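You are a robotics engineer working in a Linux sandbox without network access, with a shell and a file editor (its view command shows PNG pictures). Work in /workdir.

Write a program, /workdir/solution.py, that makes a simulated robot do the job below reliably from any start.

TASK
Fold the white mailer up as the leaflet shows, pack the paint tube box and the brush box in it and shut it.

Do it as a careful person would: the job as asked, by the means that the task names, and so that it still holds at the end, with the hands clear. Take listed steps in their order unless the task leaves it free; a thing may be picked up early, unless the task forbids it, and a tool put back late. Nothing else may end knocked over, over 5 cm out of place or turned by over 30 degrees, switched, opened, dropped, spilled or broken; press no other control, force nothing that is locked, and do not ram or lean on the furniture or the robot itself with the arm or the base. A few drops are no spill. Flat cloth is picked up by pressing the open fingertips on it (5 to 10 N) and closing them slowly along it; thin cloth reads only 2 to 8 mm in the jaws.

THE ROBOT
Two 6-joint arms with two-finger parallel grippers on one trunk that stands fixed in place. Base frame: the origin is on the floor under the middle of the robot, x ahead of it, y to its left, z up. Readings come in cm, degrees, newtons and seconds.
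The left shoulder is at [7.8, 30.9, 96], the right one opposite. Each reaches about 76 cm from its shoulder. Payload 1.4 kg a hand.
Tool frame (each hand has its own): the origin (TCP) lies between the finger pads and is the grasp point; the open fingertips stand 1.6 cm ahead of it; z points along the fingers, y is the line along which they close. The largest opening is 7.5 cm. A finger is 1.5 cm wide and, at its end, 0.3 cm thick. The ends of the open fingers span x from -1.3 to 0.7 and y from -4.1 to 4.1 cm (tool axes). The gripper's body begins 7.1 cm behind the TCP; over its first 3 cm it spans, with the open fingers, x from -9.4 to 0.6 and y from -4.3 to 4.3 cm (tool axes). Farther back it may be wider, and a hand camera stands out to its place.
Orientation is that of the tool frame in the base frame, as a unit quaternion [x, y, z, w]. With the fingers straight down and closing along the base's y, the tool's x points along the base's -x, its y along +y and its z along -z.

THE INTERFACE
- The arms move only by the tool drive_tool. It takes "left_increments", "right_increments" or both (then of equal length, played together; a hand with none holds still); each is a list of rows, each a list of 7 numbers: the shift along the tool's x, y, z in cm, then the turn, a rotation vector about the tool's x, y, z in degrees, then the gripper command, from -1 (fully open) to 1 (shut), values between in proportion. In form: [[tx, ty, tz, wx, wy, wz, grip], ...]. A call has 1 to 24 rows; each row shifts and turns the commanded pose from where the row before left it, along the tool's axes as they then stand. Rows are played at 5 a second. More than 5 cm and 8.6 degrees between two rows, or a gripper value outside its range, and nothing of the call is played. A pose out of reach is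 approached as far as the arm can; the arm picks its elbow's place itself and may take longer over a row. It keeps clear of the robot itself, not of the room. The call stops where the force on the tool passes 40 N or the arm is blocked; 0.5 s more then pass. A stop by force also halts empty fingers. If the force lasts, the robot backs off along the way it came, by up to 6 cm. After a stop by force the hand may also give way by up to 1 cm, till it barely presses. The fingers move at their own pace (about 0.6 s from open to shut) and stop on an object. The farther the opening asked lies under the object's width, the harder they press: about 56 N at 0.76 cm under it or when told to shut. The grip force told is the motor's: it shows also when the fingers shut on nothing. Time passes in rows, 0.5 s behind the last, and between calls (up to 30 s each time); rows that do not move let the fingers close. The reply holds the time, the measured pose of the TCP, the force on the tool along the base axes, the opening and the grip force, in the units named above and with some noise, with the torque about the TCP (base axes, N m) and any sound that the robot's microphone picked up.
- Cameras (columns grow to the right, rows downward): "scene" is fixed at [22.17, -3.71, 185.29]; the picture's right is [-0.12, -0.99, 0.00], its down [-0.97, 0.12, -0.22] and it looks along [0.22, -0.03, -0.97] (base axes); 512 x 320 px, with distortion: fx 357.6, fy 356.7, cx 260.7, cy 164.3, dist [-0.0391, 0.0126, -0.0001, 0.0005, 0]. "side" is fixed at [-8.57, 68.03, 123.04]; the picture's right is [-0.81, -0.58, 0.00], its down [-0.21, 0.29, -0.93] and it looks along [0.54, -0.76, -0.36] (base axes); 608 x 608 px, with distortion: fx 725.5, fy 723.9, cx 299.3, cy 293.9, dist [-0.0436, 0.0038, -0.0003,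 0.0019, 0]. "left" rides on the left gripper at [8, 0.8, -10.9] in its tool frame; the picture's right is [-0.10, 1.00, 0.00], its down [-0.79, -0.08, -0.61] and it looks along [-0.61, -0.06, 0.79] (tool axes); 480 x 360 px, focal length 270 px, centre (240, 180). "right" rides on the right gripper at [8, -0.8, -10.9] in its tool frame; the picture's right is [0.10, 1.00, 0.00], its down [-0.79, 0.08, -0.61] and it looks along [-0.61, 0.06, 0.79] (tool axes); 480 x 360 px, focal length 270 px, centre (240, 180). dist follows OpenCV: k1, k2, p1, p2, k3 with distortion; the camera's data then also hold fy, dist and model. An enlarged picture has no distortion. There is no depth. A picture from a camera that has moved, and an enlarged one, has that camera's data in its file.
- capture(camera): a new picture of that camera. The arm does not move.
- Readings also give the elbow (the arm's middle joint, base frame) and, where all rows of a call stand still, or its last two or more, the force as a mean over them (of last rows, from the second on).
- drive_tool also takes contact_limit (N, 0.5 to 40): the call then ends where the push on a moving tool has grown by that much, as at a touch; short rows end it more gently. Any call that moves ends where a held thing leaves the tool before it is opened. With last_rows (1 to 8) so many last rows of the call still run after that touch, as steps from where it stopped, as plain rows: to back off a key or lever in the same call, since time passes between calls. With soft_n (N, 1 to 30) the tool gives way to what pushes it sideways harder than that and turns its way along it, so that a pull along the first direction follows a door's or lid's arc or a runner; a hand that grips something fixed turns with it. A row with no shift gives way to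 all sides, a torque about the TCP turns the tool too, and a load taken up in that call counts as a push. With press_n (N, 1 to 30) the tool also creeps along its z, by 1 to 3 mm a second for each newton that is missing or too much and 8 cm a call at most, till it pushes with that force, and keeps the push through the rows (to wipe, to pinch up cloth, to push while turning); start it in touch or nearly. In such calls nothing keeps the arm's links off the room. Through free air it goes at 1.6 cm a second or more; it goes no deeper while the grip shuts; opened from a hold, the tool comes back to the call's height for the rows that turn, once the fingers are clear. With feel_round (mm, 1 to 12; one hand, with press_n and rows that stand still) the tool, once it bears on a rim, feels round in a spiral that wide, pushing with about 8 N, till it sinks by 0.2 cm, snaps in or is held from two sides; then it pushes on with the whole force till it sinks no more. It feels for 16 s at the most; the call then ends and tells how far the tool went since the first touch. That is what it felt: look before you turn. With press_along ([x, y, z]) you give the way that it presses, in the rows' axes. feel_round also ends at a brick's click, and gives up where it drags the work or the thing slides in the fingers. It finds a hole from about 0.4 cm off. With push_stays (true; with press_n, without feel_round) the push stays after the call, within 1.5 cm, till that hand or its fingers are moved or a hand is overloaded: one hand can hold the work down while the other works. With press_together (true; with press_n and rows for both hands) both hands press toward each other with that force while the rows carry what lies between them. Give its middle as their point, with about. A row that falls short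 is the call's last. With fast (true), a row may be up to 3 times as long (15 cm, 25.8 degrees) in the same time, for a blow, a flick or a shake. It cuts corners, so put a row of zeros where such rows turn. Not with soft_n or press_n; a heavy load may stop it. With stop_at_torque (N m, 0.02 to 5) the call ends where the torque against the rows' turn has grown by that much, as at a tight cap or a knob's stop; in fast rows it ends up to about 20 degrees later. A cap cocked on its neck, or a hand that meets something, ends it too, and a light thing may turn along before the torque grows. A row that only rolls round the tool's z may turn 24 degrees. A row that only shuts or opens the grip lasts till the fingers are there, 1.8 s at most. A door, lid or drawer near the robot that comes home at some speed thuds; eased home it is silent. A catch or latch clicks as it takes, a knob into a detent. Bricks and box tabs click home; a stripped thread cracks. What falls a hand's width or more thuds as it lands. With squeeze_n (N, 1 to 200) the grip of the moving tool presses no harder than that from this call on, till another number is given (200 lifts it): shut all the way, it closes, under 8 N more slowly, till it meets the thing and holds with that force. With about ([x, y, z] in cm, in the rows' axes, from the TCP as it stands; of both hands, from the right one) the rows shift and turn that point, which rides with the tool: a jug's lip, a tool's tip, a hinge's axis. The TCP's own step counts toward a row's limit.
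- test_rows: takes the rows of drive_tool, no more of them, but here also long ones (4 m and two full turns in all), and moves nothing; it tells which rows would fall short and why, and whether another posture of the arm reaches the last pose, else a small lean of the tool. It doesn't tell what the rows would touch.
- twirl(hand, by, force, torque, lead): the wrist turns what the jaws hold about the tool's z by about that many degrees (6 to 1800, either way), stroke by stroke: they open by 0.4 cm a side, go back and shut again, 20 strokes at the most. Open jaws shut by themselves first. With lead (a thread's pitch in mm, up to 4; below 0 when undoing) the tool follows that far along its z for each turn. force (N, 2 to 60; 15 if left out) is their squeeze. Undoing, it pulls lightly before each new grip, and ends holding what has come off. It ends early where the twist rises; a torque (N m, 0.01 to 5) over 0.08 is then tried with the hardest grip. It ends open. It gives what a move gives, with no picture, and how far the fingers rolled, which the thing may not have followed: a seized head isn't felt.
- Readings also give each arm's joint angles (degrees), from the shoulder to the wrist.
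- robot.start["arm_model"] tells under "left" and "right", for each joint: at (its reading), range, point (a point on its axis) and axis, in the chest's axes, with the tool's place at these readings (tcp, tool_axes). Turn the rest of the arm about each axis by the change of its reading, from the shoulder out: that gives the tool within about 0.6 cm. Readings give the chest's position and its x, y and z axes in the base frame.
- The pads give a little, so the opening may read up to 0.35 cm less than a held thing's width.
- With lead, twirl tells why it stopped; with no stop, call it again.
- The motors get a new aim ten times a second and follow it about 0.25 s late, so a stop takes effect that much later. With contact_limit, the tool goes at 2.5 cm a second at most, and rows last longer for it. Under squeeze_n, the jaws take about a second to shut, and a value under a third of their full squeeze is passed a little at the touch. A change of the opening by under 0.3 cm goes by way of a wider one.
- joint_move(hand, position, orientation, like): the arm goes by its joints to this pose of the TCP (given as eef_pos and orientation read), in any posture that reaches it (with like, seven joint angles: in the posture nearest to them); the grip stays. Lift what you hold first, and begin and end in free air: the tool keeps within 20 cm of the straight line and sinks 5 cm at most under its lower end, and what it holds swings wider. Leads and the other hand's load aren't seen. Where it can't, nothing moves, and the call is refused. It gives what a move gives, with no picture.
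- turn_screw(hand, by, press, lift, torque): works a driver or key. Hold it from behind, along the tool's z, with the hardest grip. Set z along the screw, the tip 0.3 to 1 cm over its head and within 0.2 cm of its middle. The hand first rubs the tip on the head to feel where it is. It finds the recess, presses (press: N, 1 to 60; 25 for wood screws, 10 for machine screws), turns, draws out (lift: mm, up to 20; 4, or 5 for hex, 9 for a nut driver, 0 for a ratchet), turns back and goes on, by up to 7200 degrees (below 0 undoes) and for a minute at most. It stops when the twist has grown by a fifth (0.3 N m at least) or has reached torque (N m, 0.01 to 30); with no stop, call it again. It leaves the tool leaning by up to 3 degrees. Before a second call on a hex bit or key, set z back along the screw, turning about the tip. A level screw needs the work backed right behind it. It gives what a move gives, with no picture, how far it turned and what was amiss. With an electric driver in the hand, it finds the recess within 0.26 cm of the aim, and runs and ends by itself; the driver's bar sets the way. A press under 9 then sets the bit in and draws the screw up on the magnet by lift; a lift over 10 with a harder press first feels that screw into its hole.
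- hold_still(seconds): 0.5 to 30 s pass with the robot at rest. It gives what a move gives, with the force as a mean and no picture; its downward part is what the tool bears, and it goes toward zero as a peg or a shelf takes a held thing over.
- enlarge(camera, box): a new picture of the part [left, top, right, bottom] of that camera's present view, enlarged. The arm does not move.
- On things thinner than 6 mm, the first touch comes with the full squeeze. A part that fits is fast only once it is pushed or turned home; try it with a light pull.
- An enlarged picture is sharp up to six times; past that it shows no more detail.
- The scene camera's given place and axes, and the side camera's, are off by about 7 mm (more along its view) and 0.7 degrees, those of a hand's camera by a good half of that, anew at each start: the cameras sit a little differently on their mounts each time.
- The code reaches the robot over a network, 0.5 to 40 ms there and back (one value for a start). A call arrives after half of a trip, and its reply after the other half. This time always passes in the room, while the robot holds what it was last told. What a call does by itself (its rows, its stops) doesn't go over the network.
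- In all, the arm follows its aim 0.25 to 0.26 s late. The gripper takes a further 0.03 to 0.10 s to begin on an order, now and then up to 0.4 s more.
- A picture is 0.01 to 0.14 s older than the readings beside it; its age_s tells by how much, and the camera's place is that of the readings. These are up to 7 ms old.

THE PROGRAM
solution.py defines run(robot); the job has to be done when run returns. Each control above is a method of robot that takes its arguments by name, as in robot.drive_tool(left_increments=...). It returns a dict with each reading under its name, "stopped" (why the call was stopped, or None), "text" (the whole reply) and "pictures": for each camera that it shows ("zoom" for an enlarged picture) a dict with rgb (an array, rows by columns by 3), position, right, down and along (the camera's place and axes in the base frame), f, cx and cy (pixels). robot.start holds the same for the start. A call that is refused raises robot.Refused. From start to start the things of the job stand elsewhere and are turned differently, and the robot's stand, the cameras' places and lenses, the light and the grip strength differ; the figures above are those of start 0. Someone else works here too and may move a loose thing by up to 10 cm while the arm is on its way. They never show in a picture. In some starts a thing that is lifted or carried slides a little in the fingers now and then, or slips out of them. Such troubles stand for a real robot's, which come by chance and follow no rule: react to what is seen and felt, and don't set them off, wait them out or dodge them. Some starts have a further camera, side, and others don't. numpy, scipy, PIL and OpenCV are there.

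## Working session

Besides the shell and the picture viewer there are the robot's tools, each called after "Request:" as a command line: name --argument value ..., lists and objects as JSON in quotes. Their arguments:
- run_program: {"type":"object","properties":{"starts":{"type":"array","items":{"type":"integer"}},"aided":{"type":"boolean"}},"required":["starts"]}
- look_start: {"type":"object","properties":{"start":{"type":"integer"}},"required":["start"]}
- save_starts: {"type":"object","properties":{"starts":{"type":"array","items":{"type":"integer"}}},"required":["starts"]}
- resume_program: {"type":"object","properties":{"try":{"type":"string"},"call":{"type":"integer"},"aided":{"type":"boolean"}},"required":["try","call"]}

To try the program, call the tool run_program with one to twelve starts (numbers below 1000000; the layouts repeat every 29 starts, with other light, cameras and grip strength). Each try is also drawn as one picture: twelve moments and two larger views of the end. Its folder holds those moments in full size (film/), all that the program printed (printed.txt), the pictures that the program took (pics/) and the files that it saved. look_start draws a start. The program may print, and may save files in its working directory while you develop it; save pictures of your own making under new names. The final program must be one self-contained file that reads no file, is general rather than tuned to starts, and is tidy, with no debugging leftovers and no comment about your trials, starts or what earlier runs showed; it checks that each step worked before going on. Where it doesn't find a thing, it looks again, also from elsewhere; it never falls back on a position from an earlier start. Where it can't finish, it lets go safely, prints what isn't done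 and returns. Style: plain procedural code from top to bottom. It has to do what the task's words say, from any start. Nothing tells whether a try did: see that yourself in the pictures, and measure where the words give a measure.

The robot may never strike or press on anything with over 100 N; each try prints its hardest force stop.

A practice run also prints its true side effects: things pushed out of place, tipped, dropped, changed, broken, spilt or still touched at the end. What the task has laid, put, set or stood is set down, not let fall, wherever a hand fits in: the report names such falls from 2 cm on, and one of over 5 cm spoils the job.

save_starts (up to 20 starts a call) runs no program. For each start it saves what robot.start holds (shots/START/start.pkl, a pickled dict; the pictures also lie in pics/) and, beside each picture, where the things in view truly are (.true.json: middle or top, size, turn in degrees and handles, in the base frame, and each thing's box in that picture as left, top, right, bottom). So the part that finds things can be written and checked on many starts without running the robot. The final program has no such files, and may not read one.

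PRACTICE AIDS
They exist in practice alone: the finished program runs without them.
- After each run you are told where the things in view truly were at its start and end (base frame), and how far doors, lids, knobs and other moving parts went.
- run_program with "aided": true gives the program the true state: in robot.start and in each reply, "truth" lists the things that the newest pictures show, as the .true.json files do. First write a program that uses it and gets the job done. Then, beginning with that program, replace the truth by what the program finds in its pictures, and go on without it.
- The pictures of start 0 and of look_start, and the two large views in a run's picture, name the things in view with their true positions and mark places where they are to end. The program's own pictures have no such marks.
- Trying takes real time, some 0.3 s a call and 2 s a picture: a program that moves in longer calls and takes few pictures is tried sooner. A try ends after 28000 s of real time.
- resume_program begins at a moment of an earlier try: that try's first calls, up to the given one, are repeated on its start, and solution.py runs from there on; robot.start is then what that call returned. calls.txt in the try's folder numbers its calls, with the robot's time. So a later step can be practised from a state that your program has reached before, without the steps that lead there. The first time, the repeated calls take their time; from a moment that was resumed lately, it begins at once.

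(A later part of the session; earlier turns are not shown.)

```bash
cd /workdir && cat fin/c_views.py
```

```text
# ---------------------------------------------------------------- pictures

TABLE_TINT = 0.09  # how far the table's colour index lies over the card's
FINGER_ENDS = np.array([[.6, -3.86, 1.3], [.6, 3.86, 1.3]])  # of the open fingers, in the tool frame
ITEMS = {LEFT: {'name': 'brush box', 'colour': 'red', 'size': (12, 3, 1.2)},
         RIGHT: {'name': 'paint tube box', 'colour': 'blue', 'size': (8.5, 4, 1.2)}}


def project(view, points):
    """Pixel places and depths of points."""
    d = (np.asarray(points, float) - view['position']) @ view['axes']
    depth = np.maximum(d[..., 2], 1e-3)
    x, y = d[..., 0] / depth, d[..., 1] / depth
    if view.get('dist') is not None:
        k1, k2, p1, p2, k3 = view['dist']
        r = np.minimum(x * x + y * y, 2)
        gain = 1 + k1 * r + k2 * r ** 2 + k3 * r ** 3
        x, y = x * gain + 2 * p1 * x * y + p2 * (r + 2 * x * x), y * gain + p1 * (r + 2 * y * y) + 2 * p2 * x * y
    return np.stack([view['f'] * x + view['cx'], view.get('fy', view['f']) * y + view['cy']], -1), d[..., 2]


def pick(image, pixels, outside=0.0):
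    """An image's values at rows of pixel places."""
    pixels = np.clip(pixels - .5, -9, 9999).astype(np.float32)
    return cv2.remap(image, pixels[..., 0], pixels[..., 1], cv2.INTER_LINEAR, borderValue=outside)


def cover(view, shapes, solid=False):
    """Mask of what flat polygons, or the hulls of point sets, cover in a view."""
    mask = np.zeros(view['rgb'].shape[:2], np.uint8)
    pixels, depths = project(view, np.vstack(shapes))
    ends = np.cumsum([len(shape) for shape in shapes])
    for shape, end in zip(shapes, ends):
        q, near = pixels[end - len(shape):end], depths[end - len(shape):end] - 1
        if near.max() <= 0:
            continue
        if near.min() < 0:
            kept = []
            for i, a in enumerate(shape):
                kept += [a] * int(near[i] >= 0)
                others = range(len(shape)) if solid else [(i + 1) % len(shape)]
                kept += [a + (shape[j] - a) * near[i] / (near[i] - near[j]) for j in others if near[i] * near[j] < 0]
            q = project(view, kept)[0]
        q = ((q - .5) * 16).astype(np.int32)
        cv2.fillPoly(mask, [cv2.convexHull(q) if solid else q], 1, shift=4)
    return mask


def block(xs, ys, zs):
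    return np.array([[x, y, z] for x in xs for y in ys for z in zs], float)


def tube(a, b, radius):
    a, b, turns = np.array(a, float), np.array(b, float), np.arange(0, 360, 45)
    ring = radius * np.c_[cos(turns), sin(turns)] @ frame(b - a, x=[.3, .5, .8])[:, :2].T
    return np.vstack([a + ring, b + ring])


def arm_hulls(hand, q, gap, margin, camera=True):
    """Point sets whose hulls hold an arm and its gripper, with a margin round the fingers."""
    tip, R = true_pose(hand, q)
    inner, camera_at = gap / 2 - margin, np.array([8.7, .8 * SIDE[hand], -12])
    levels = [(1.45 + margin, -.6, .3), (-.85, -2.6, .6), (-4, -5.5, 1.9), (-6, -9.4, 2.3), (-7.1, -9.4, 2.3)]
    slices = [block((x - margin, .7 + margin), (inner, inner + thick + 2 * margin), [z]) for z, x, thick in levels]
    parts = [np.vstack(pair) * [1, s, 1] for pair in zip(slices, slices[1:]) for s in (1, -1)]
    parts.append(block((-9.4 - margin, .8 + margin), (-4.3 - margin, 4.3 + margin), (-9 - 3 * margin, -6.8)))
    if not camera:
        return [tip + (part - TIP) @ R.T for part in parts]
    parts += [tube((-4.45, 0, -10), (-4.45, 0, -20), 4.3), tube((-2, 0, -13), camera_at, 1 + margin),
              camera_at + block(*[(-2.4, 2.4)] * 3)]
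    points = links(hand, q + S[hand]['errors'][:6])[0]
    way = unit(points[3] - points[2])
    points = [*points, points[3] + 11 * np.cross(way, unit(np.cross(UP, points[0] - shoulder(hand))))]
    return [tip + (part - TIP) @ R.T for part in parts] + [tube(a, b, 4.8) for a, b in zip(points, points[1:])]


def as_view(camera, picture):
    """A picture with its colour index, and with the readings that belong to it."""
    view = dict(picture, camera=camera, position=np.array(picture['position'], float),
                axes=np.stack([picture[k] for k in ('right', 'down', 'along')], 1),
                arms={hand: (joints(hand), jaws(hand)) for hand in HANDS})
    red, green, blue = cv2.split(cv2.GaussianBlur(picture['rgb'].astype(np.float32), (0, 0), .7))
    view['index'] = np.where(red < 246, (green - red) / (green + red + 40), -1)
    view['red'] = red > 1.55 * np.maximum(green, blue) + 8
    view['blue'] = (blue > 1.25 * red + 8) & (blue > 1.05 * green + 4)
    if camera in HANDS:
        p, R = reading(camera)
        view.update(q=joints(camera), on_tool=(R.T @ (view['position'] - p) - TIP, R.T @ view['axes']))
    return view


def nudged(view, by):
    """The view with its camera shifted, and turned about its pivot."""
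    turn, pivot = rot(by[3:]), view['pivot']
    return dict(view, position=pivot + by[:3] + turn @ (view['position'] - pivot), axes=turn @ view['axes'])


def seated(view):
    """The view from its camera's calibrated place, with a mask of what the arms leave free."""
    camera = view['camera']
    if camera in HANDS:
        tip, R = true_pose(camera, view['q'])
        offset, axes = view['on_tool']
        view = dict(view, pivot=tip, position=tip + R @ (offset + S[camera]['mount']), axes=R @ axes)
    else:
        view = nudged(dict(view, pivot=view['position']), S['scene error'])
    hulls = [hull for hand, arm in view['arms'].items()
             for hull in arm_hulls(hand, *arm, .15 if hand == camera else .6, hand != camera)]
    return dict(view, free=1 - cover(view, hulls, solid=True).astype(np.float32))


def tinted(view):
    """The view with a map that is 0 on the card and 1 on the green table, and the items masked."""
    green = 1 + (view['index'] - S['tints'][view['camera']]) / TABLE_TINT
    items = cv2.dilate((view['red'] | view['blue']).astype(np.uint8), np.ones((5, 5)))
    return dict(view, green=np.clip(green, -.3, 1.3), clear=view['free'], free=view['free'] * (1 - items))


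def on_plane(view, height):
    """Where each pixel's ray meets a level plane (lens distortion left aside)."""
    rows, columns = np.indices(view['index'].shape) + .5
    rays = np.dstack([(columns - view['cx']) / view['f'], (rows - view['cy']) / view['f'], np.ones(rows.shape)])
    rays = rays @ view['axes'].T
    return view['position'][:2] + rays[..., :2] * (height - view['position'][2]) / np.minimum(rays[..., 2:], -1e-3)


def in_work_area(places):
    return (np.abs(places - [52, 0]) < [32, 48]).all(-1)


def learn_tint(views):
    """The table's colour index in one camera: the upper of the levels seen in the work area."""
    values = np.concatenate([v['index'][in_work_area(on_plane(v, TABLE)) & (v['free'] > 0)] for v in views])
    S['tints'][views[0]['camera']] = np.median(values[values > np.percentile(values, 92) - TABLE_TINT / 2])


def outline(view, rims, faces):
    """The rim samples that lie on a model's outline: numbers, 3-D normals, pixels, normals there, cm a pixel."""
    points, outward, facing = rims.transpose(1, 0, 2)
    rays = points - view['position']
    normals = np.cross(np.cross(outward, facing), rays)
    normals /= np.linalg.norm(normals, axis=1, keepdims=True)
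    normals *= np.sign((normals * (outward + facing)).sum(1, keepdims=True))
    pixels, depths = project(view, points)
    across = normals @ view['axes'][:, :2]
    length = np.linalg.norm(across, axis=1)
    across /= length[:, None]
    beside = pixels[:, None] + across[:, None] * [[2], [3.5]]
    keep = ((normals * outward).sum(1) >= 0) & ((normals * facing).sum(1) >= 0) & (depths > 2)
    keep &= pick(cover(view, faces).astype(np.float32), beside, 1.0).max(1) < .5
    keep = np.flatnonzero(keep)
    return keep, normals[keep], pixels[keep], across[keep], (depths * length / view['f'])[keep]


def edge_offsets(view, pixels, across, reach):
    """How many pixels outward of each place the nearest step from card to table lies; NaN for none."""
    steps = np.arange(-int(reach.max()) - 4, int(reach.max()) + 5)
    line = pixels[:, None] + steps[:, None] * across[:, None]
    green, free = pick(view['green'], line), pick(view['free'], line) > .99
    inner, outer = green[:, 2:-4], green[:, 3:-3]
    found = (inner < .5) & (outer >= .5) & (green[:, 4:-2] + green[:, 5:-1] + green[:, 6:] > 1.95)
    found &= free[:, :-6] & free[:, 3:-3] & free[:, 6:] & (np.minimum(green[:, 1:-5], green[:, :-6]) < .35)
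    offsets = steps[2:-4] + (.5 - inner) / np.maximum(outer - inner, 1e-6)
    offsets = np.where(found & (np.abs(offsets) < reach[:, None]), offsets, np.inf)
    nearest = offsets[np.arange(len(offsets)), np.abs(offsets).argmin(1)]
    return np.where(np.isinf(nearest), np.nan, nearest)


def sweep(view, pose, angles, reach, turn, step):
    """The shift and turn on the table that lay the model's outline best on the picture's."""
    rims, faces, _ = mailer(pose, angles)
    keep, normals = outline(view, rims, faces)[:2]
    points, normals = rims[keep, 0][::2] - pose[0], normals[::2]
    shifts = block(*[np.arange(-reach, reach + step / 2, step)] * 2, [0])
    green = cv2.blur(np.clip(view['green'], 0, 1), (3, 3)) * view['free']
    found = []
    for yaw in np.arange(-turn, turn + step, 3 * step):
        R = rot(yaw * UP)
        inner, outer = (pick(green, project(view, pose[0] + shifts[:, None] + (points + d * normals) @ R.T)[0])
                        for d in (-.7 * step, .7 * step))
        score = (outer - 1.5 * inner).mean(1)
        found.append((score.max(), pose[0] + shifts[score.argmax()], R @ pose[1]))
    return max(found, key=lambda each: each[0])[1:]


def fit(views, pose, angles, spread, play):
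    """Fit pose, fold angles and small camera errors to the mailer's outline in all views at once.

    spread holds the uncertainty of the pose (shift, turn) and of each hinge, play that of each camera.
    Returns pose, angles, camera errors, the length of outline matched and that which lies on bare table.
    """
    sigma = np.concatenate([spread, *play]) + 1e-6
    x, own = np.zeros(len(sigma)), 6 + len(HINGES)
    for scale in (2.5, 2.5, 1.8, 1.2, .8, .5, .3, .2, .1):
        pose_x = pose[0] + x[:3], rot(x[3:6]) @ pose[1]
        angles_x = {name: angles.get(name, 0) + d for name, d in zip(HINGES, x[6:])}
        rims, faces, hinges = mailer(pose_x, angles_x)
        rows, matched, bare = [np.zeros((0, len(x) + 3))], 0, 0
        for k, view in enumerate(views):
            view = nudged(view, x[own + 6 * k:][:6])
            keep, normals, pixels, across, size = outline(view, rims, faces)
            if not len(keep):
                continue
            points, J = rims[keep, 0], np.zeros((len(keep), len(x)))
            swing = np.cross(points[:, None] - hinges[:, 0], normals[:, None])
            J[:, :6] = np.c_[normals, np.radians(np.cross(points - pose_x[0], normals))]
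            J[:, 6:own] = np.radians((swing * hinges[:, 1]).sum(2)) * MOVED_BY[keep]
            J[:, own + 6 * k:][:, :6] = -np.c_[normals, np.radians(np.cross(points - view['pivot'], normals))]
            reach = np.hypot(scale * np.linalg.norm(J * sigma, axis=1), .15 + 1.5 * size)
            miss = edge_offsets(view, pixels, across, np.minimum(reach / size, 70)) * size
            rows.append(np.c_[J, miss, reach, .12 + size][~np.isnan(miss)])
            inside = pixels[:, None] - across[:, None] * np.linspace(-3, 4, 8)[:, None]
            matched += .4 * (~np.isnan(miss)).sum()
            bare += .4 * (((pick(view['green'], inside) * pick(view['free'], inside)).min(1) > .6) & np.isnan(miss)).sum()
        rows = np.vstack(rows)
        J, (miss, reach, noise) = rows[:, :-3], rows[:, -3:].T
        step = np.zeros(len(x))
        for soft in (1, .5, .3, .25):
            weight = 1 / noise ** 2 / (1 + ((miss - J @ step) / (soft * reach)) ** 2) ** 2
            step = np.linalg.solve((J.T * weight) @ J + np.diag(sigma ** -2.0), (J.T * weight) @ miss - x / sigma ** 2)
        x += step
    angles_x = {name: angles.get(name, 0) + d for name, d in zip(HINGES, x[6:])}
    return (pose[0] + x[:3], rot(x[3:6]) @ pose[1]), angles_x, x[own:].reshape(-1, 6), matched, bare


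def finger_ends(view, brightness):
    """The pixel places of the open fingers' ends, or None where they don't stand out."""
    found = []
    for q in project(view, FINGER_ENDS)[0].astype(int) - 30:
        patch = cv2.resize(brightness[q[1]:q[1] + 70, q[0]:q[0] + 60], None, fx=5, fy=5, interpolation=cv2.INTER_CUBIC)
        level = (np.percentile(patch[-60:], 20) + np.percentile(patch[:100], 25)) / 2
        for _ in range(3):
            count, labels = cv2.connectedComponents((patch < level).astype(np.uint8))
            sizes = np.bincount(labels[-1], minlength=count) * (np.arange(count) > 0)
            rows, columns = np.nonzero(labels == sizes.argmax())
            top = rows.min()
            if top < 25 or not sizes.any():
                return None
            column, end = columns[rows < top + 8].mean(), rows < top + 40
            around = patch[top - 25:top + 10, max(0, int(column) - 25):int(column) + 25]
            level = (np.percentile(around, 35) + np.median(patch[rows[end], columns[end]])) / 2
        found.append(q + [(column + .5) / 5, top / 5])
    return np.array(found)


def learn_mount(views):
    """How far a hand's camera sits off its given place, from its views of the open fingers."""
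    offset, axes = views[0]['on_tool']
    view = dict(views[0], position=offset + TIP, axes=axes)
    seen = finger_ends(view, np.max([v['rgb'][..., 1] for v in views], 0).astype(np.float32))
    if seen is not None:
        shift = least_squares(lambda x: (project(view, FINGER_ENDS - x)[0] - seen).ravel(), ZERO).x
        S[view['camera']]['mount'] = shift if np.linalg.norm(shift) < 2 else ZERO


def learn_arms(views, pose):
    """Fit both arms' errors and the flat blank's pose to the hand cameras' views of it.

    Returns that pose, and how many views agree with it for the hand that has fewer.
    """
    rough = pose
    for play in ([1, 1, 1, 4, 4, 4], [.5, .5, .5, 2, 2, 2]):
        sightings = []
        for view in map(seated, views):
            hand = view['camera']
            (by,), matched, bare = fit([tinted(view)], pose, {}, np.zeros(6 + len(HINGES)), [play])[2:]
            tip, R = true_pose(hand, view['q'])
            if matched > 20 + 3 * bare:
                sightings.append((hand, view['q'], (tip + by[:3] - pose[0]) @ pose[1], pose[1].T @ rot(by[3:]) @ R))

        def unpack(x):
            return (rough[0] + [*x[:2], 0], rot(x[2] * UP) @ rough[1]), dict(zip(HANDS, x[3:].reshape(2, 12)))

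        def misses(x):
            (origin, axes), errors = unpack(x)
            rows = [x / ([1, 1, .7] + ([1.5] * 6 + [.6] * 3 + [.5] * 3) * 2)]
            for hand, q, tip, R in sightings:
                p, Q = true_pose(hand, q, errors[hand])
                rows += [(p - origin - axes @ tip) / .1, rvec(Q @ R.T @ axes.T) / .25]
            return np.concatenate(rows)

        result = least_squares(misses, np.zeros(27), loss='soft_l1', f_scale=3)
        pose, errors = unpack(result.x)
        for hand in HANDS:
            S[hand]['errors'] = errors[hand]
    agree = np.abs(result.fun[27:].reshape(-1, 6)).max(1, initial=0) < 5
    return pose, min(sum(ok for ok, seen in zip(agree, sightings) if seen[0] == hand) for hand in HANDS)


def patch_of(view, colour, zone=True):
    """Points on the hull of the largest patch of a colour, except where it is cut off; and its pixels."""
    mask = cv2.morphologyEx((view[colour] & zone).astype(np.uint8), cv2.MORPH_CLOSE, np.ones((5, 5)))
    count, labels, stats, _ = cv2.connectedComponentsWithStats(mask * (view['free'] > 0))
    if count < 2 or stats[1:, 4].max() < 20:
        return np.zeros((0, 2)), mask > 0
    patch = cv2.dilate((labels == 1 + stats[1:, 4].argmax()).astype(np.uint8), np.ones((3, 3))) > 0
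    hull = cv2.convexHull(np.argwhere(patch)[:, ::-1].astype(np.float32))[:, 0] + .5
    points = np.vstack([np.linspace(a, b, int(np.linalg.norm(b - a) / 2) + 1, endpoint=False)
                        for a, b in zip(hull, np.roll(hull, 1, 0))])
    clear = cv2.erode(view['free'], np.ones((7, 7)), borderValue=0) * cv2.dilate(patch.astype(np.float32), np.ones((5, 5)))
    return points[pick(clear, points[None])[0] > .99], patch


def fit_block(view, points, size, centre, axes, spread):
    """Fit a block to points on its outline. Returns the mean miss in cm, its centre and its axes."""
    corners = block(*np.outer(size, [-.5, .5]))
    pixel = max(project(view, centre)[1], 5) / view['f']

    def moved(x):
        return centre + axes @ (x[:3] * spread[:3]), axes @ rot(x[3:] * spread[3:])

    def misses(x):
        middle, R = moved(x)
        q = project(view, middle + corners @ R.T)[0]
        q = q[cv2.convexHull(q.astype(np.float32), returnPoints=False)[:, 0]]
        normals = (np.roll(q, -1, 0) - q) @ [[0, -1], [1, 0]]
        normals /= np.linalg.norm(normals, axis=1, keepdims=True)
        outside = (points @ normals.T - (q * normals).sum(1)).max(1)
        return np.r_[(outside - .5) * pixel / .1, x]

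    result = least_squares(misses, np.zeros(6), loss='soft_l1', max_nfev=40)
    return (.1 * np.abs(result.fun[:-6]).mean(), *moved(result.x))


def item_in(view, hand):
    """The place of a hand's item on the table, the azimuth of its length, and whether it stands on edge."""
    length, width, thickness = ITEMS[hand]['size']
    places = on_plane(view, TABLE + 1.5)
    points, patch = patch_of(view, ITEMS[hand]['colour'], in_work_area(places))
    if len(points) < 12:
        return None
    middle = np.median(places[patch], 0)
    along = np.linalg.eigh(np.cov(places[patch].T))[1][:, 1]
    fits = [(*fit_block(view, points, size, np.array([*middle, TABLE + size[2] / 2]),
                        rot((atan(along[1], along[0]) + turn) * UP), np.array([5, 5, .05, .1, .1, 40])), standing)
            for standing, size in ((True, (length, thickness, width)), (False, (length, width, thickness)))
            for turn in (0, 25, -25)]
    miss, centre, R, standing = min(fits, key=lambda each: each[0] * (1 if each[3] else 1.3))
    bearing = atan(*(centre - shoulder(hand))[1::-1])
    azimuth = bearing + (atan(R[1, 0], R[0, 0]) - bearing + 90) % 180 - 90
    return (centre[:2], azimuth, standing) if miss < .2 + .7 * project(view, centre)[1] / view['f'] else None
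```

```bash
cd /workdir && cat fin/d_motion.py fin/e_look.py
```

```text
# ---------------------------------------------------------------- moving
# A target is (place of the fingers' end, tool axes, jaw opening, force to exert) in the base frame;
# a part that is None or left out stays as it was.

OPEN, SHUT = 7.5, 0.0
STIFFNESS = np.array([80, 80, 80, 10, 10, 10.0])  # of the joints, in N m a radian
LAG_UP = np.array([.29, .58, .52, .42, .38, .42])  # how far each joint trails a rising command
LAG_DOWN = np.array([.29, .95, .55, .42, .4, .38])
BULK = np.array([[9, 0, -12], [.6, 4.3, -8], [.6, -4.3, -8], [-9.4, 4.3, -8], [-9.4, -4.3, -8],
                 [-4.45, 0, -13], [-4.45, 0, -17]])  # camera, gripper body and wrist in the tool frame


def to_box(p):
    return (p - S['box'][0]) @ S['box'][1]


def pose_in_box(pose):
    return to_box(pose[0]), S['box'][1].T @ pose[1]


def tip_of(hand):
    return to_box(now(hand)[0])


def target(tip, R=None, gap=None, force=None):
    """A target given in the box frame."""
    origin, axes = S['box']
    return origin + axes @ tip, None if R is None else axes @ R, gap, None if force is None else axes @ force


def jaws_to(gap):
    return None, None, gap


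def turned(goal, point, turn, shift=ZERO):
    """A target turned about a point and shifted, all in the box frame."""
    origin, axes = S['box']
    centre, Q = origin + axes @ point, rot(axes @ turn)
    return centre + Q @ (goal[0] - centre) + axes @ shift, Q @ goal[1], *goal[2:]


def shifted(goal, *shift):
    return turned(goal, ZERO, ZERO, shift)


def backed_off(goal, distance, gap=None):
    return goal[0] - distance * goal[1][:, 2], goal[1], goal[2] if gap is None else gap, ZERO


def room(hand, goal):
    """About how many cm a target leaves to the end of the arm's reach and to the trunk."""
    tip, R = goal[:2]
    q, margin = joints_for(hand, tip, R)
    bulk, forearm = tip + (BULK - TIP) @ R.T, links(hand, q)[0][2] - shoulder(hand)
    off_trunk = np.hypot(np.maximum(bulk[:, 0] - 13, 0), np.maximum(np.abs(bulk[:, 2] - 90.5) - 1.5, 0))
    off_shoulder = np.hypot(*forearm[:2]) + 1.4 * max(forearm[2] + 4, 0) - 16.8
    return min(margin / 3, off_shoulder, *(off_trunk - [2, 0, 0, 0, 0, 3.5, 3.5]))


def eased(hand, goal):
    """The target, leant just enough toward or from the shoulder to leave room."""
    axis = np.cross(unit((goal[0] - shoulder(hand)) * [1, 1, 0]), UP)
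    goals = [(goal[0], rot(axis * lean) @ goal[1], *goal[2:]) for lean in sorted(range(-30, 46, 3), key=abs)]
    return max(goals, key=lambda each: min(room(hand, each), 2.5))


def resync(hand):
    """Take the measured pose for the commanded one, as the robot does after a stop."""
    S[hand].update(command=reading(hand), aim=now(hand), q=joints(hand), lead=np.zeros(6), force=ZERO)


def jacobian(hand, q):
    """Metres that the fingers' end moves for a radian of each joint, a row a joint."""
    tips = np.array([true_pose(hand, q + d, np.zeros(12))[0] for d in np.eye(7, 6, -1) * .01])
    return (tips[1:] - tips[0]) / np.radians(.01) / 100


def waypoints(plan, step, turn, rows):
    """Cut the hands' lists of targets into equally many small steps."""
    ways = {hand: [(*S[hand]['aim'], S[hand]['gap'], S[hand]['force'])] for hand in plan}
    for k in range(max(map(len, plan.values()))):
        legs, count = {}, rows
        for hand, goals in plan.items():
            start = ways[hand][-1]
            goal = [a if b is None else b for a, b in zip(start, (*goals[min(k, len(goals) - 1)], None, None, None))]
            shift, swing, push = goal[0] - start[0], rvec(start[1].T @ goal[1]), goal[3] - start[3]
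            needed = max(np.linalg.norm(shift) / step + np.linalg.norm(push) / 3, np.linalg.norm(swing) / turn)
            legs[hand], count = (start, shift, swing, goal[2], push), max(count, int(np.ceil(needed - 1e-6)))
        for hand, ((tip, R, _, force), shift, swing, gap, push) in legs.items():
            ways[hand] += [(tip + shift * f, R @ rot(swing * f), gap, force + push * f)
                           for f in np.arange(1, count + 1) / count]
    return {hand: way[1:] for hand, way in ways.items()}


def commands(hand, way):
    """What to command so that the soft, trailing joints follow a way and exert its forces."""
    arm = dict(S[hand])
    poses = [(*arm['command'], arm['gap'])]
    arm.update(lead=np.clip(arm['lead'] + arm['q'] - joints(hand), -LAG_DOWN, LAG_UP), q=joints(hand))
    for tip, R, gap, force in way:
        q, margin = joints_for(hand, tip, R)
        if margin < -25:
            raise RuntimeError(f'the {hand} hand cannot reach its place')
        lead = np.clip(arm['lead'] + 6 * (q - arm['q']), -LAG_DOWN, LAG_UP)
        poses.append((*forward(hand, q + lead + np.degrees(jacobian(hand, q) @ force / STIFFNESS)), gap))
        arm.update(q=q, lead=lead, command=poses[-1][:2], aim=(tip, R), gap=gap, force=force)
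    S[hand] = arm
    return poses


def next_rows(poses, start, first, slow):
    """One call's rows from the start poses through the poses from first on, and the pose each row leads to."""
    rows, index, start = {hand: [] for hand in poses}, [], dict(start)
    for i in range(first, min(map(len, poses.values()))):
        moves = {hand: ((each[i][0] - start[hand][0]) @ start[hand][1], rvec(start[hand][1].T @ each[i][1]))
                 for hand, each in poses.items()}
        count = 1 + int(max(max(np.linalg.norm(t) / 4.9, np.linalg.norm(w) / 8.5) for t, w in moves.values()))
        count = min(24, 4 * count) if slow and not index else count
        if index and len(index) + count > 24:
            break
        for hand, (t, w) in moves.items():
            grip = np.clip(1 - 2 * poses[hand][i][2] / OPEN, -1, 1)
            rows[hand] += [np.r_[rot(-w * k / count) @ t / count, w / count, grip].tolist() for k in range(count)]
            start[hand] = poses[hand][i]
        index += [i] * count
    return rows, index


def go(plan, step=2.5, turn=6, rows=1, hold=0, **options):
    """Move hands together through their targets, in steps of at most so many cm and degrees and at least
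    so many rows a target, then hold for some rows. One stop is followed up slowly. Returns what was heard."""
    plan = {hand: goals if isinstance(goals, list) else [goals] for hand, goals in plan.items()}
    ways = waypoints(plan, step, turn, rows)
    poses = {hand: commands(hand, way + way[-1:] * hold) for hand, way in ways.items()}
    start, count = {hand: each[0] for hand, each in poses.items()}, min(map(len, poses.values()))
    first, stopped, heard = 1, False, ''
    while first < count:
        batch, index = next_rows(poses, start, first, stopped)
        reply = S['last'] = S['robot'].drive_tool(**{hand + '_increments': batch[hand] for hand in batch}, **options)
        first, heard = index[-1] + 1, heard + reply['text']
        start = {hand: each[index[-1]] for hand, each in poses.items()}
        S['upset'] = S['upset'] or bool(reply['stopped']) or 'out of reach' in reply['text']
        if reply['stopped']:
            row = re.search(r'row (\d+)', reply['stopped'])
            if stopped or not row:
                for hand in HANDS:
                    resync(hand)
                break
            first, stopped = index[min(int(row[1]), len(index)) - 1], True
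            start = {hand: reading(hand) for hand in HANDS}
            poses = {hand: poses.get(hand, [(*S[hand]['command'], S[hand]['gap'])] * count) for hand in HANDS}
        elif 'out of reach' in reply['text']:
            for hand in plan:
                settle(hand)
            break
    return heard


def settle(hand):
    """Bring the commanded pose back to the hand after it fell short."""
    pose = reading(hand)
    try:
        S['last'] = S['robot'].joint_move(hand=hand, position=pose[0].tolist(),
                                          orientation=list(S['last'][hand + '_orientation']))
    except S['robot'].Refused:
        pass
    resync(hand)
    S[hand]['command'] = pose


def realign(hand):
    """After an upset the commanded pose is known only roughly; a hand in free air shows where it lies."""
    arm = S[hand]
    (p, R), (aim, Q) = reading(hand), forward(hand, arm['q'])
    free = not arm['force'].any() and (arm['gap'] > SHUT or jaws(hand) < .1)
    if S['upset'] and free and (np.linalg.norm(p - aim) > .45 or np.linalg.norm(rvec(R @ Q.T)) > 1.5):
        arm.update(command=(arm['command'][0] + p - aim, R @ Q.T @ arm['command'][1]), q=joints(hand), aim=now(hand))


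def insist(hand, free_axis):
    """Add force till a loaded hand is at its aim, except along one axis. Returns that force in the box frame."""
    axis, added = S['box'][1] @ free_axis, ZERO
    for _ in range(2):
        error = S[hand]['aim'][0] - now(hand)[0]
        error -= axis * (axis @ error)
        if np.linalg.norm(error) < .4:
            break
        J = jacobian(hand, S[hand]['q'])
        wanted = added + np.linalg.solve(100 * J.T @ (J / STIFFNESS[:, None]) + .12 * np.eye(3), .75 * error)
        wanted *= min(1, 5 / np.linalg.norm(wanted))
        go({hand: (None, None, None, S[hand]['force'] + wanted - added)}, rows=2)
        added = wanted
    return added @ S['box'][1]


def wait(seconds):
    S['last'] = S['robot'].hold_still(seconds=seconds)


# ---------------------------------------------------------------- looking

STANCES = ((28, 22), (30, 36), (24, 14))  # x and |y| of places high above the table


def stance(hand, k=0):
    x, y = STANCES[k]
    return np.array([x, y * SIDE[hand], 97.0]), pointing(0, 0, 180), OPEN, ZERO


def capture(camera):
    S['last'] = reply = {**S['last'], **S['robot'].capture(camera=camera)}
    return as_view(camera, reply['pictures'][camera])


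def close_up(point, radius):
    """An enlarged view of the scene camera round a point of the box frame."""
    (x, y), depth = project(S['overview'], target(point)[0])
    rows, columns = S['overview']['index'].shape
    reach = np.array([columns / rows, 1]) * radius * S['overview']['f'] / depth
    box = np.clip([[x, y] - reach, [x, y] + reach], 0, [columns, rows]).astype(int).ravel().tolist()
    S['last'] = reply = {**S['last'], **S['robot'].enlarge(camera='scene', box=box)}
    return as_view('scene', reply['pictures']['zoom'])


def set_box(x, y, yaw):
    S['box'] = np.array([x, y, TABLE]), rot(yaw * UP)


def expect(angles):
    S['angles'].update(angles)


def find_blank(view):
    """The flat blank's pose in a view of the scene camera; the arms make way if it doesn't show."""
    for k in range(len(STANCES) + 1):
        view = seated(view)
        learn_tint([view])
        pose = sweep(tinted(view), (np.array([44, 0, TABLE]), np.eye(3)), {}, 26, 60, 1)
        spread = [1, 1, 0, 0, 0, 3] + [0] * len(HINGES)
        pose, _, _, matched, bare = fit([tinted(view)], pose, {}, spread, [[0, 0, 1, 0, 0, 0]])
        if matched > 45 + 4 * bare:
            return pose
        if k < len(STANCES):
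            go({hand: stance(hand, k) for hand in HANDS}, step=4, turn=8)
            view = capture('scene')
    raise RuntimeError('the mailer is not to be seen')


def calibrate():
    """Find the blank and use it as a pattern to learn the errors of the arms and the cameras."""
    view = S['overview']
    for attempt in range(3):
        S['box'] = find_blank(view)
        S.setdefault('home', S['box'][0])
        go({hand: stance(hand) for hand in HANDS}, step=4, turn=8)
        views = []
        for v, w, azimuth, tilt, x_azimuth in ((11.5, 9, 90, 15, 130), (12, 6.5, 70, 28, 80), (14, 7, 90, 40, 150)):
            go({hand: eased(hand, (target([0, v * s, w])[0], pointing(-azimuth * s, tilt, x_azimuth * s), OPEN))
                for hand, s in SIDE.items()}, step=3.5, turn=8)
            view = view if views else close_up([6, 0, 0], 24)
            views += [capture(hand) for hand in HANDS]
        for own in (views[::2], views[1::2]):
            learn_mount(own)
            learn_tint([seated(each) for each in own])
        S['box'], agreeing = learn_arms(views, S['box'])
        for hand in HANDS:
            S[hand]['aim'] = true_pose(hand, S[hand]['q'])
        if agreeing >= 3 - attempt // 2:
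            S['scene error'] = fit([tinted(seated(view))], S['box'], {}, np.zeros(6 + len(HINGES)),
                                   [[1, 1, 1, .7, .7, .7]])[2][0]
            return
        go({hand: stance(hand) for hand in HANDS}, step=4, turn=8)
        for hand in HANDS:
            S[hand].update(errors=np.zeros(12), aim=true_pose(hand, S[hand]['q'], np.zeros(12)))
        view = capture('scene')
    raise RuntimeError('the hand cameras do not agree on the mailer')


def best_fit(views, poses, guesses, free):
    """The best fit from some poses and guesses of the angles: score, pose, angles and length on bare table."""
    fits = []
    for (i, pose), (k, guess) in product(enumerate(poses), enumerate(guesses)):
        angles = {**S['angles'], **guess}
        loose = [name.endswith(('outer', 'top', 'inner')) and angles.get(name, 0) < 45 for name in HINGES]
        spread = [8 if name in free else 5 if flat else 2.5 for name, flat in zip(HINGES, loose)]
        play = [[.15] * 3 + [.5] * 3 if view['camera'] in HANDS else [.05] * 3 + [.02] * 3 for view in views]
        pose, angles, _, matched, bare = fit(views, pose, angles, [.6, .6, .15, 1.2, 1.2, 1.5] + spread, play)
        fits.append((matched - 3 * bare - 10 * (i > 0) - 4 * (k > 0), pose, angles, bare))
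    return max(fits, key=lambda each: each[0])


def measure(*free, guesses=({},)):
    """Find the mailer's place and the angles of some hinges anew. Returns the views."""
    before = S['box']
    for hand in HANDS:
        realign(hand)
    for reach in (0, 14, 24):
        if reach:
            whole = tinted(seated(capture('scene')))
            S['box'] = sweep(whole, before, S['angles'], reach, 3 * reach, 1)
        views = [tinted(seated(view)) for view in (close_up([3, 0, 3], 17), capture(LEFT), capture(RIGHT))]
        score, pose, angles, bare = best_fit(views, [S['box'], sweep(views[0], S['box'], S['angles'], 4, 9, .5)],
                                             guesses, free)
        if score > 12 and bare < 10 + score / 10:
            break
    else:
        S['box'] = before
        raise RuntimeError('the mailer is not to be seen as it should be')
    set_box(*pose[0][:2], atan(pose[1][1, 0], pose[1][0, 0]))
    expect({name: angles[name] for name in free})
    if S['holder']:
        retake()
    return views


def retake():
    """Note where along the mailer the holding hand now has it."""
    (tip, R), (old, Q) = pose_in_box(now(S['holder'])), S['grip']
    turn = atan(np.cross(Q[:, 1], R[:, 1])[2], Q[:2, 1] @ R[:2, 1])
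    S['grip'] = np.array([old[0] if holds_lid() else tip[0], tip[1], old[2]]), rot(turn * UP) @ Q


def holds_lid():
    return S['grip'][0][2] > 8


def search_item(hand):
    """Look for a hand's item from above, from one place after another."""
    for k in range(len(STANCES)):
        go({hand: stance(hand, k)}, step=4, turn=8, squeeze_n=200)
        for camera in ('scene', hand):
            found = item_in(seated(capture(camera)), hand)
            if found:
                return found
    raise RuntimeError(f'the {ITEMS[hand]["name"]} is not to be seen')
```

```bash
cd /workdir && cat fin/f_items.py fin/g_walls.py
```

```text
# ---------------------------------------------------------------- handling the two items
# Each hand has its own item; S['items'][hand] is its place, the azimuth of its length, and whether it stands.

def item_size(hand):
    """An item's length, width across the jaws and height, as it stands or lies."""
    length, width, thickness = ITEMS[hand]['size']
    return (length, thickness, width) if S['items'][hand][2] else (length, width, thickness)


def grasp_height(hand):
    return max(item_size(hand)[2] - 2.2, .55)


def over_item(hand, place, azimuth, tilt, gap, rise=0):
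    return np.array([*place, TABLE + grasp_height(hand) + rise]), pointing(azimuth, tilt, azimuth + 180), gap, ZERO


def holds_item(hand):
    return abs(jaws(hand) - item_size(hand)[1]) < .4


def sight_item(hand, tilt=None):
    """Hover behind an item till the hand's camera finds it where expected. Returns the hand's tilt."""
    for _ in range(5):
        place, azimuth, _ = S['items'][hand]
        tilts = [tilt] if tilt else range(18, 46, 3)
        lean = max(tilts, key=lambda a: min(2, *(room(hand, over_item(hand, place, azimuth, a, 0, z)) for z in (0, 8))))
        behind = place - 4 * np.array([cos(azimuth), sin(azimuth)])
        go({hand: over_item(hand, behind, azimuth, lean, OPEN, 7)}, step=3.5, turn=8, hold=1, squeeze_n=200)
        realign(hand)
        seen = item_in(seated(capture(hand)), hand)
        S['items'][hand] = seen or search_item(hand)
        if seen and np.linalg.norm(seen[0] - place) < 2.5 and abs(seen[1] - azimuth) < 20:
            return lean
    raise RuntimeError(f'the {ITEMS[hand]["name"]} is not where it is looked for')


def carry_item(hand, way, tilt=None):
    """Pick an item up and take it along way(tilt); fetch it anew if it is missed or slips out."""
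    for _ in range(5):
        lean = sight_item(hand, tilt)
        place, azimuth, _ = S['items'][hand]
        go({hand: [over_item(hand, place, azimuth, lean, item_size(hand)[1] + 3, z) for z in (3.5, 0)]}, rows=3)
        go({hand: jaws_to(SHUT)}, rows=5, squeeze_n=25)
        go({hand: over_item(hand, place, azimuth, lean, SHUT, 3.5)})
        if holds_item(hand):
            go({hand: way(lean)}, step=3, turn=8)
        if holds_item(hand):
            S['carrier'] = hand
            return lean
        tip, R = now(hand)
        go({hand: (np.array([*tip[:2], max(tip[2], 85)]), R, OPEN, ZERO)}, squeeze_n=200)
        S['items'][hand] = search_item(hand)
    raise RuntimeError(f'the {ITEMS[hand]["name"]} does not stay in the hand')


def set_aside(hand, tilt):
    """Set the carried item down at its place beside the work."""
    spot, gap = S['spots'][hand], item_size(hand)[1] + 2.8
    go({hand: [over_item(hand, spot, 0, tilt, SHUT, z) for z in (.6, 0)]}, rows=3)
    go({hand: jaws_to(gap)}, rows=3, squeeze_n=200)
    go({hand: over_item(hand, spot, 0, tilt, gap, 8)})
    S['items'][hand], S['carrier'] = (spot, 0, S['items'][hand][2]), None


def clear_table():
    """Move both items out of the way of the folding."""
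    x = np.clip(S['home'][0] + 14, 50, 54)
    S['spots'] = {LEFT: np.array([x, max(S['home'][1] + 34, 35)]), RIGHT: np.array([x, -36])}
    for hand, spot in S['spots'].items():
        S['items'][hand] = item_in(seated(S['overview']), hand) or search_item(hand)
        for _ in range(3):
            set_aside(hand, carry_item(hand, lambda tilt: over_item(hand, spot, 0, tilt, SHUT, 3.5)))
            sight_item(hand)
            if np.linalg.norm(S['items'][hand][0] - spot) < 6:
                break
        else:
            raise RuntimeError(f'the {ITEMS[hand]["name"]} is in the way')


# ---------------------------------------------------------------- places and hand poses on the mailer
# s is 1 for the left side and -1 for the right. One hand holds the mailer, the other works on it.

FRONT, BACK = -1, 1
WALLS = {FRONT: 'front', BACK: 'back'}


def roles():
    """The holding hand's side, that hand, and the working hand."""
    return S['side'], *HANDS[::S['side']]


def shut(goal):
    return goal[0], goal[1], SHUT, goal[3]


def pushing(goal, force):
    return *goal[:3], S['box'][1] @ force


def wall_up(wall, angle):
    return np.array([wall * cos(angle), 0, sin(angle)])


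def wall_swing(wall, angle):
    return np.array([-wall * sin(angle), 0, cos(angle)])


def on_wall(wall, height, angle, v, outside=0):
    return [wall * 4.4, v, HALF] + height * wall_up(wall, angle) - outside * wall_swing(wall, angle)


def on_panel(panel, u, v, inside=0, **angles):
    R, t = place({**S['angles'], **angles})[panel]
    return R @ [u, v, inside] + t


def panel_axes(panel, **angles):
    return place({**S['angles'], **angles})[panel][0].T


def flank(s, lean, ahead):
    """Tool axes that close across the box, with the fingers leant inward from side s, and ahead."""
    return pointing(-90 * s, lean, 180) @ rot([0, -ahead, 0])


def flat_on(outward, up, lean, flip=1):
    """Tool axes with the fingers in a panel's plane, coming from above and leant from outward."""
    outward, up = np.array(outward, float), np.array(up, float)
    return frame(-sin(lean) * outward - cos(lean) * up, x=flip * (cos(lean) * outward - sin(lean) * up))


def held(rise=0, force=ZERO):
    """The holding hand's target where it took hold of the mailer."""
    return shifted(target(*S['grip'], SHUT, force), 0, 0, rise)


# ---------------------------------------------------------------- back wall and lid

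def pad(s, v, w, lean=8, ahead=-3, yaw=15, gap=3, inward=0, down=0, u=2.8):
    """The hand on side s with the corner of its outer finger at a place by the blank's side flap."""
    R = rot(-s * yaw * UP) @ flank(s, lean, ahead)
    return target([u, v * s, w] - s * R[:, 1] * gap / 2 + .6 * R[:, 0], R, gap, [0, -inward * s, -down])


def floor_pin(s, w, newtons=0, u=-1.8, v=6):
    """The working hand's open fingers over the floor, when the hand on side s holds."""
    return target([u, -v * s, w], pointing(90 * s, 40, -90 * s), 4, -newtons * UP)


def scoop_room(s):
    holder, worker = HANDS[::s]
    return min(4, *(room(worker, floor_pin(s, w, 0, 1.2)) for w in (0, 7)),
               *(room(holder, pad(s, *each)) for each in ((19.8, 4), (19, 0), (18, 1.4, 25, 30), (15, 1, 50, 30, 0))))


def set_flat_station(s):
    """Plan the flat blank to lie where the hand on side s has room to take it and tilt it."""
    x = S['home'][0]
    set_box(max(29.8, min(x - 2, max(38, x - 7.5))), 2 * s, -s * np.clip(2 * (36 - x), 0, 8))


def slide_blank(s):
    """Slide the flat blank to its station under the fingertips of both hands."""
    def pins(w, newtons=0):
        return {hand: eased(hand, floor_pin(-side, w, newtons)) for hand, side in SIDE.items()}

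    go(pins(7), step=3.5, turn=8)
    go(pins(1))
    go(pins(.3, 5), rows=3)
    set_flat_station(s)
    go(pins(.3, 5), step=.8, turn=3)
    go(pins(1), rows=3)
    go(pins(7))


def scoop(u, lean, push):
    """With the floor pinned, get the jaws on to a side flap. A finger pressed against the flap's edge flips it
    up once, after which it stays just off the table; the second time the finger rolls in under it."""
    def edge(v, w, *angles, **forces):
        return pad(s, v, w, *angles, u=u, **forces)

    for _ in range(4):
        S['side'] = max((1, -1), key=lambda s: scoop_room(s) + .01 * s * (S['box'][0][1] - 2))
        s, holder, worker = roles()
        if scoop_room(s) < .8:
            slide_blank(s)
        go({holder: pad(s, 19.8, 4), worker: floor_pin(s, 7, 0, 1.2)}, step=3.5, turn=8)
        before = S['box'][0]
        measure()
        if np.linalg.norm(S['box'][0] - before) < 1.5:
            break
    go({holder: edge(19.5, .6), worker: floor_pin(s, 1, 0, 1.2)})
    go({holder: [edge(19.3, 0), edge(19.3, 0, down=2), edge(18.8, 0, inward=.8, down=2),
                 edge(18.45, 0, inward=2.5, down=2)], worker: [floor_pin(s, .25, f, 1.2) for f in (5, 10)]}, rows=2)
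    go({holder: [edge(18.45, 0, inward=2.5), edge(18.35, 1.5, inward=2.5), edge(19.6, 1.2, lean)]}, step=.8, turn=8)
    go({holder: [edge(19.5, 0, lean), edge(19.3, 0, lean, down=2), edge(18.8, 0, lean, inward=.8, down=2),
                 edge(18.45, 0, lean, inward=push, down=2)]}, rows=2)
    go({holder: [edge(*each, inward=push) for each in ((18.45, 0, lean), (18.4, .7, lean + 2, 0),
                                                       (18.35, 1.4, lean + 15, 30), (18.2, 1.6, 50, 30, 0))]},
       step=.7, turn=8)
    go({holder: [edge(v, w, 50, 30, 0, inward=1) for v, w in ((17, 2.4), (15.5, 1.8), (14.8, 1))]}, step=.7)
    closing = [pad(s, 14.8, .6, 50, 30, 0, gap, u=2.6) for gap in (2.4, 1.8, 1.2, .6, .3)]
    go({holder: closing[:-1] + [shut(closing[-1])]}, rows=2, hold=2)
    go({worker: [floor_pin(s, 1, 0, 1.2), floor_pin(s, 7, 0, 1.2)]})
    if jaws(holder) < .1:
        go({holder: [pad(s, 14.8, 1.5, 50, 30, 0), pad(s, 17, 6, 50, 30, 0)]})
        return False
    expect({holder + ' inner': 22, holder + ' top': 16})
    measure()
    S['grip'] = pose_in_box(now(holder))
    return True


def raise_back_off_table():
    """Take the blank by a side and tilt it against the table, so that back wall and lid stay raised a little."""
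    for manner in ((2.8, 16, 2.5), (3.1, 10, 3.2), (2.5, 12, 2.2)) * 3:
        if not scoop(*manner):
            continue
        s, holder, worker = roles()
        set_flat_station(s)
        go({holder: held(.2), worker: floor_pin(s, 10, 0, 1.2, 16)})
        tilts = [turned(held(), [4.4, 0, 0], [0, a, 0], [0, 0, -.3 * a / 45]) for a in np.linspace(0, 45, 5)]
        go({holder: tilts}, hold=8)
        go({holder: tilts[::-1]})
        go({worker: floor_pin(s, 8, v=7)})
        expect({'back': 11})
        measure('back')
        kept = jaws(holder) > .1
        if kept:
            go({worker: [floor_pin(s, 3), floor_pin(s, .8)]})
            go({worker: floor_pin(s, .25, 10)}, rows=4)
        loose = backed_off(held(.5), 0, 3)
        go({holder: loose}, rows=3)
        go({holder: [shifted(loose, 0, 5.5 * s, .3), shifted(loose, 0, 6 * s, 6)]})
        expect({holder + ' inner': 11, holder + ' top': 5})
        if kept:
            return
    raise RuntimeError('the flat mailer cannot be taken up')


def under_lid(s, angle, height, v, gap, lean, ahead=0, lift=0, drop=0):
    """The hand on side s with its lower finger under the lid, which lies in line with the back wall."""
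    R = frame(flank(s, lean, ahead)[:, 2], y=-s * wall_swing(BACK, angle))
    below = HALF + (6.73 - v) * .83 * cos(angle) + drop
    return target(on_wall(BACK, height, angle, v * s, below) - s * R[:, 1] * gap / 2, R, gap,
                  lift * wall_swing(BACK, angle))


def lid_at(wall, lid, force=ZERO, rise=0):
    """The holding hand on the lid, with back wall and lid at these angles to the table."""
    goal = turned(held(0, force), [4.4, 0, 5.02], [0, 90 - lid, 0])
    return shifted(goal, *(on_wall(BACK, 4.87, wall, 0) - [4.4, 0, 5.02 - rise]))


def hold_down(wall=88, lid=88, newtons=14, inward=0):
    return lid_at(wall, lid, [-newtons * cos(wall), -inward * S['side'], -newtons])


def take_lid():
    """With the floor pinned, lift the lid upright from below and take hold of it."""
    s, holder, worker = roles()

    def lifting(angle, v=5.3, gap=5, lift=0, drop=0):
        return under_lid(s, angle, 14.7, v, gap, 50, 15 * max(0, 1 - (angle - 10) / 40), lift, drop)

    expect({'back': 14})
    for v in (4.2, 3.6, 3.2, 3.6):
        go({holder: shifted(lifting(S['angles']['back'] - 4), 0, 7 * s, 6)}, hold=3)
        measure('back')
        low = max(10, S['angles']['back'] - 4)
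        go({holder: [shifted(lifting(low, drop=.3), 0, 5 * s, 0), lifting(low, drop=.3)]})
        go({holder: [lifting(a, v, max(3, 5 - .035 * (a - low)), 1.5) for a in np.linspace(low + 5, 88, 10)]})
        closing = [under_lid(s, 90, 11.2, 1.5, gap, 55, lift=1.5) for gap in (3, 2, 1, .3)]
        go({holder: [under_lid(s, 90, 13, 4, 3, 52, lift=1.5), closing[0]]}, step=.7)
        go({holder: closing[1:3] + [shut(closing[3])]}, rows=2, hold=2)
        S['grip'] = np.array([4.4, *tip_of(holder)[1:]]), pose_in_box(S[holder]['aim'])[1]
        if jaws(holder) > .1 and S['box'][0][0] < 36:
            go({holder: lid_at(62, 62)})
            go({worker: floor_pin(s, 1.6)}, rows=3)
            set_box(36.5, 2 * s, 0)
            go({holder: lid_at(62, 62, rise=.3), worker: floor_pin(s, 1.6)}, step=1.5)
            go({holder: lid_at(62, 62), worker: floor_pin(s, .25, 10)}, rows=5)
            go({holder: lid_at(90, 90, [-1.5, 0, 0])})
        if jaws(holder) > .1:
            S['holder'] = holder
            expect({'back': 88})
            measure()
            return
        go({holder: [under_lid(s, 60, 11.2, 1.5, 1, 55), under_lid(s, 40, 12, 14, 1, 55)]})
        expect({'back': 30})
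        measure('back', guesses=[{'back': a} for a in (30, 14, 46)])
    raise RuntimeError('the lid cannot be raised')


def retake_lid():
    """Let the upright lid go and take it anew where it belongs."""
    s, holder, _ = roles()
    for _ in range(3):
        loose = (*now(holder), 3.5, ZERO)
        go({holder: (None, None, None, ZERO)}, rows=2)
        if jaws(holder) > .1:
            go({holder: loose}, rows=3)
        else:
            go({holder: [backed_off(loose, 7, SHUT), backed_off(loose, 7, 6)]})
        S['holder'] = None
        measure('back', 'lid')
        wall = S['angles']['back']
        S['grip'] = np.array([4.4, 1.5 * s, 11.2]), pose_in_box(under_lid(s, 90, 11.2, 1.5, 0, 55))[1]
        goal = lid_at(wall, np.clip(wall + S['angles']['lid'], 70, 105))
        go({holder: (*goal[:2], None, ZERO)}, rows=3)
        go({holder: [backed_off(goal, 0, 1.5), goal]}, rows=2, hold=1)
        if jaws(holder) > .1:
            S['holder'] = holder
            return
    raise RuntimeError('the lid cannot be held')


def hold_slid():
    holder = roles()[1]
    return jaws(holder) < .1 or abs(now(holder)[0][2] - S[holder]['aim'][0][2]) > .8


def set_station(s, least):
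    """Plan the mailer to stand on the holding hand's side, where the working hand has room."""
    set_box(max(np.clip(S['home'][0] + 8, least, 42), S['home'][0] - 5.5), 9 * s, 10 * s)


def crease_back():
    """Fold the back wall far over, so that it stays upright, and take the mailer to its working place."""
    s, holder, worker = roles()
    go({holder: lid_at(90, 90, [-2, 0, -7])}, rows=3)
    go({worker: [floor_pin(s, 1), target([-3, -12 * s, 8]),
                 target([-2, -20 * s, 14], pointing(90 * s, 40, -90 * s), OPEN)]})
    for wall, lid in ((110, 105), (130, 120), (150, 128), (168, 130)):
        force = (3 + (wall - 110) * .06) * wall_swing(BACK, wall) - (6 - (wall - 110) * .08) * wall_up(BACK, wall)
        go({holder: lid_at(wall, lid, force)}, rows=5)
    go({holder: (None, None, None, S[holder]['force'] - 2.5 * UP)}, rows=3)
    wait(30)
    go({holder: [lid_at(130, 110), lid_at(95, 92)]}, rows=3)
    expect({'back': 85, 'lid': 0})
    for _ in range(3):
        go({holder: lid_at(90, 90, rise=1.5)})
        set_station(s, 38.5)
        station = S['box'][0]
        go({holder: [lid_at(90, 90, rise=1.5), lid_at(88, 88)],
            worker: target([-2, -18 * s, 11], pointing(90 * s, 42, -90 * s))})
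        retake_lid()
        if np.linalg.norm(S['box'][0] - station) < 3 and S['angles']['back'] > 70:
            return
    raise RuntimeError('the back wall does not stay up')


# ---------------------------------------------------------------- front wall

def at_front(s, angle, gap, inside=0, height=3):
    return target(on_wall(FRONT, height, angle, 3 * s, -inside), flat_on([0, s, 0], wall_up(FRONT, angle), 42),
                  gap, ZERO)


def take_front():
    """Lift the mailer so that the front wall hangs free, pinch it and bend it upright once."""
    s, holder, worker = roles()
    for _ in range(4):
        wall = np.clip(S['angles']['back'] - 5, 70, 84)
        wide = at_front(-s, 45, 6, 1.5)
        go({holder: [lid_at(88, 88), lid_at(wall, wall - 6, rise=3.3)],
            worker: [shifted(wide, 0, -14 * s, 8), shifted(wide, 0, -12 * s, .5)]})
        go({worker: wide}, step=1.3)
        go({holder: [lid_at(wall, wall - 6, rise=z) for z in (2, 1, 0)] + [hold_down(newtons=3)],
            worker: [at_front(-s, 45, 5, 1), at_front(-s, 45, 3.5, .4), at_front(-s, 45, 1.5),
                     shut(at_front(-s, 45, .3))]}, rows=3, hold=3)
        if jaws(worker) > .1 and not hold_slid():
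            go({holder: hold_down(), worker: [shut(at_front(-s, a, .3)) for a in (55, 65, 75, 85, 95, 100)]})
            go({worker: [shut(at_front(-s, 75, .3)), at_front(-s, 65, 3), at_front(-s, 65, 3, 0, 8)]}, rows=3)
            expect({'front': 41, 'back': 82})
            measure('front', 'back')
            return
        loose = at_front(-s, 45, 4)
        go({worker: [loose, shifted(loose, -1, -12 * s, 1), shifted(loose, 0, -14 * s, 8)]})
        retake_lid()
    raise RuntimeError('the front wall cannot be taken')


def behind_front(s, angle, push=0):
    """Shut fingers against the outside of the front wall."""
    if angle < 78:
        tip = on_wall(FRONT, 4.87, angle, 3 * s, .5) - 1.1 * wall_up(FRONT, 78)
    else:
        tip = on_wall(FRONT, 3.9, angle, 3 * s, .4)
    return target(tip, flat_on([0, s, 0], wall_up(FRONT, 78), 32), SHUT, push * wall_swing(FRONT, max(angle - 8, 85)))


def crease_front():
    """Push the front wall far over, so that it stays upright."""
    s, holder, worker = roles()
    for _ in range(3):
        low, aim, push = S['angles']['front'], 90, 4
        go({holder: hold_down(), worker: [shifted(behind_front(-s, low), -1.2, 0, z) for z in (4, 0)]})
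        go({worker: [behind_front(-s, a, 3) for a in np.linspace(low, 90, 4)]}, rows=2)
        for _ in range(12):
            u, _, w = tip_of(worker)
            angle = atan(w - HALF, -4.4 - u) % 360 + 6
            push = np.clip(push + .1 * (aim - angle), 2, 12)
            if angle > 143 or push > 9.5:
                break
            aim = min(angle + 15, 154)
            go({worker: behind_front(-s, aim, push)}, rows=2)
        wait(10)
        go({worker: [behind_front(-s, 130, 3), behind_front(-s, 100, 1), behind_front(-s, 70),
                     shifted(behind_front(-s, 70), 0, -3 * s, 5)]}, rows=3)
        expect({'front': 86, 'back': 88, 'left front ear': -10, 'right front ear': -10})
        measure('front', 'back', guesses=[{'front': a} for a in (86, 65, 45)])
        if S['angles']['front'] > 72:
            return
    raise RuntimeError('the front wall does not stay up')
```

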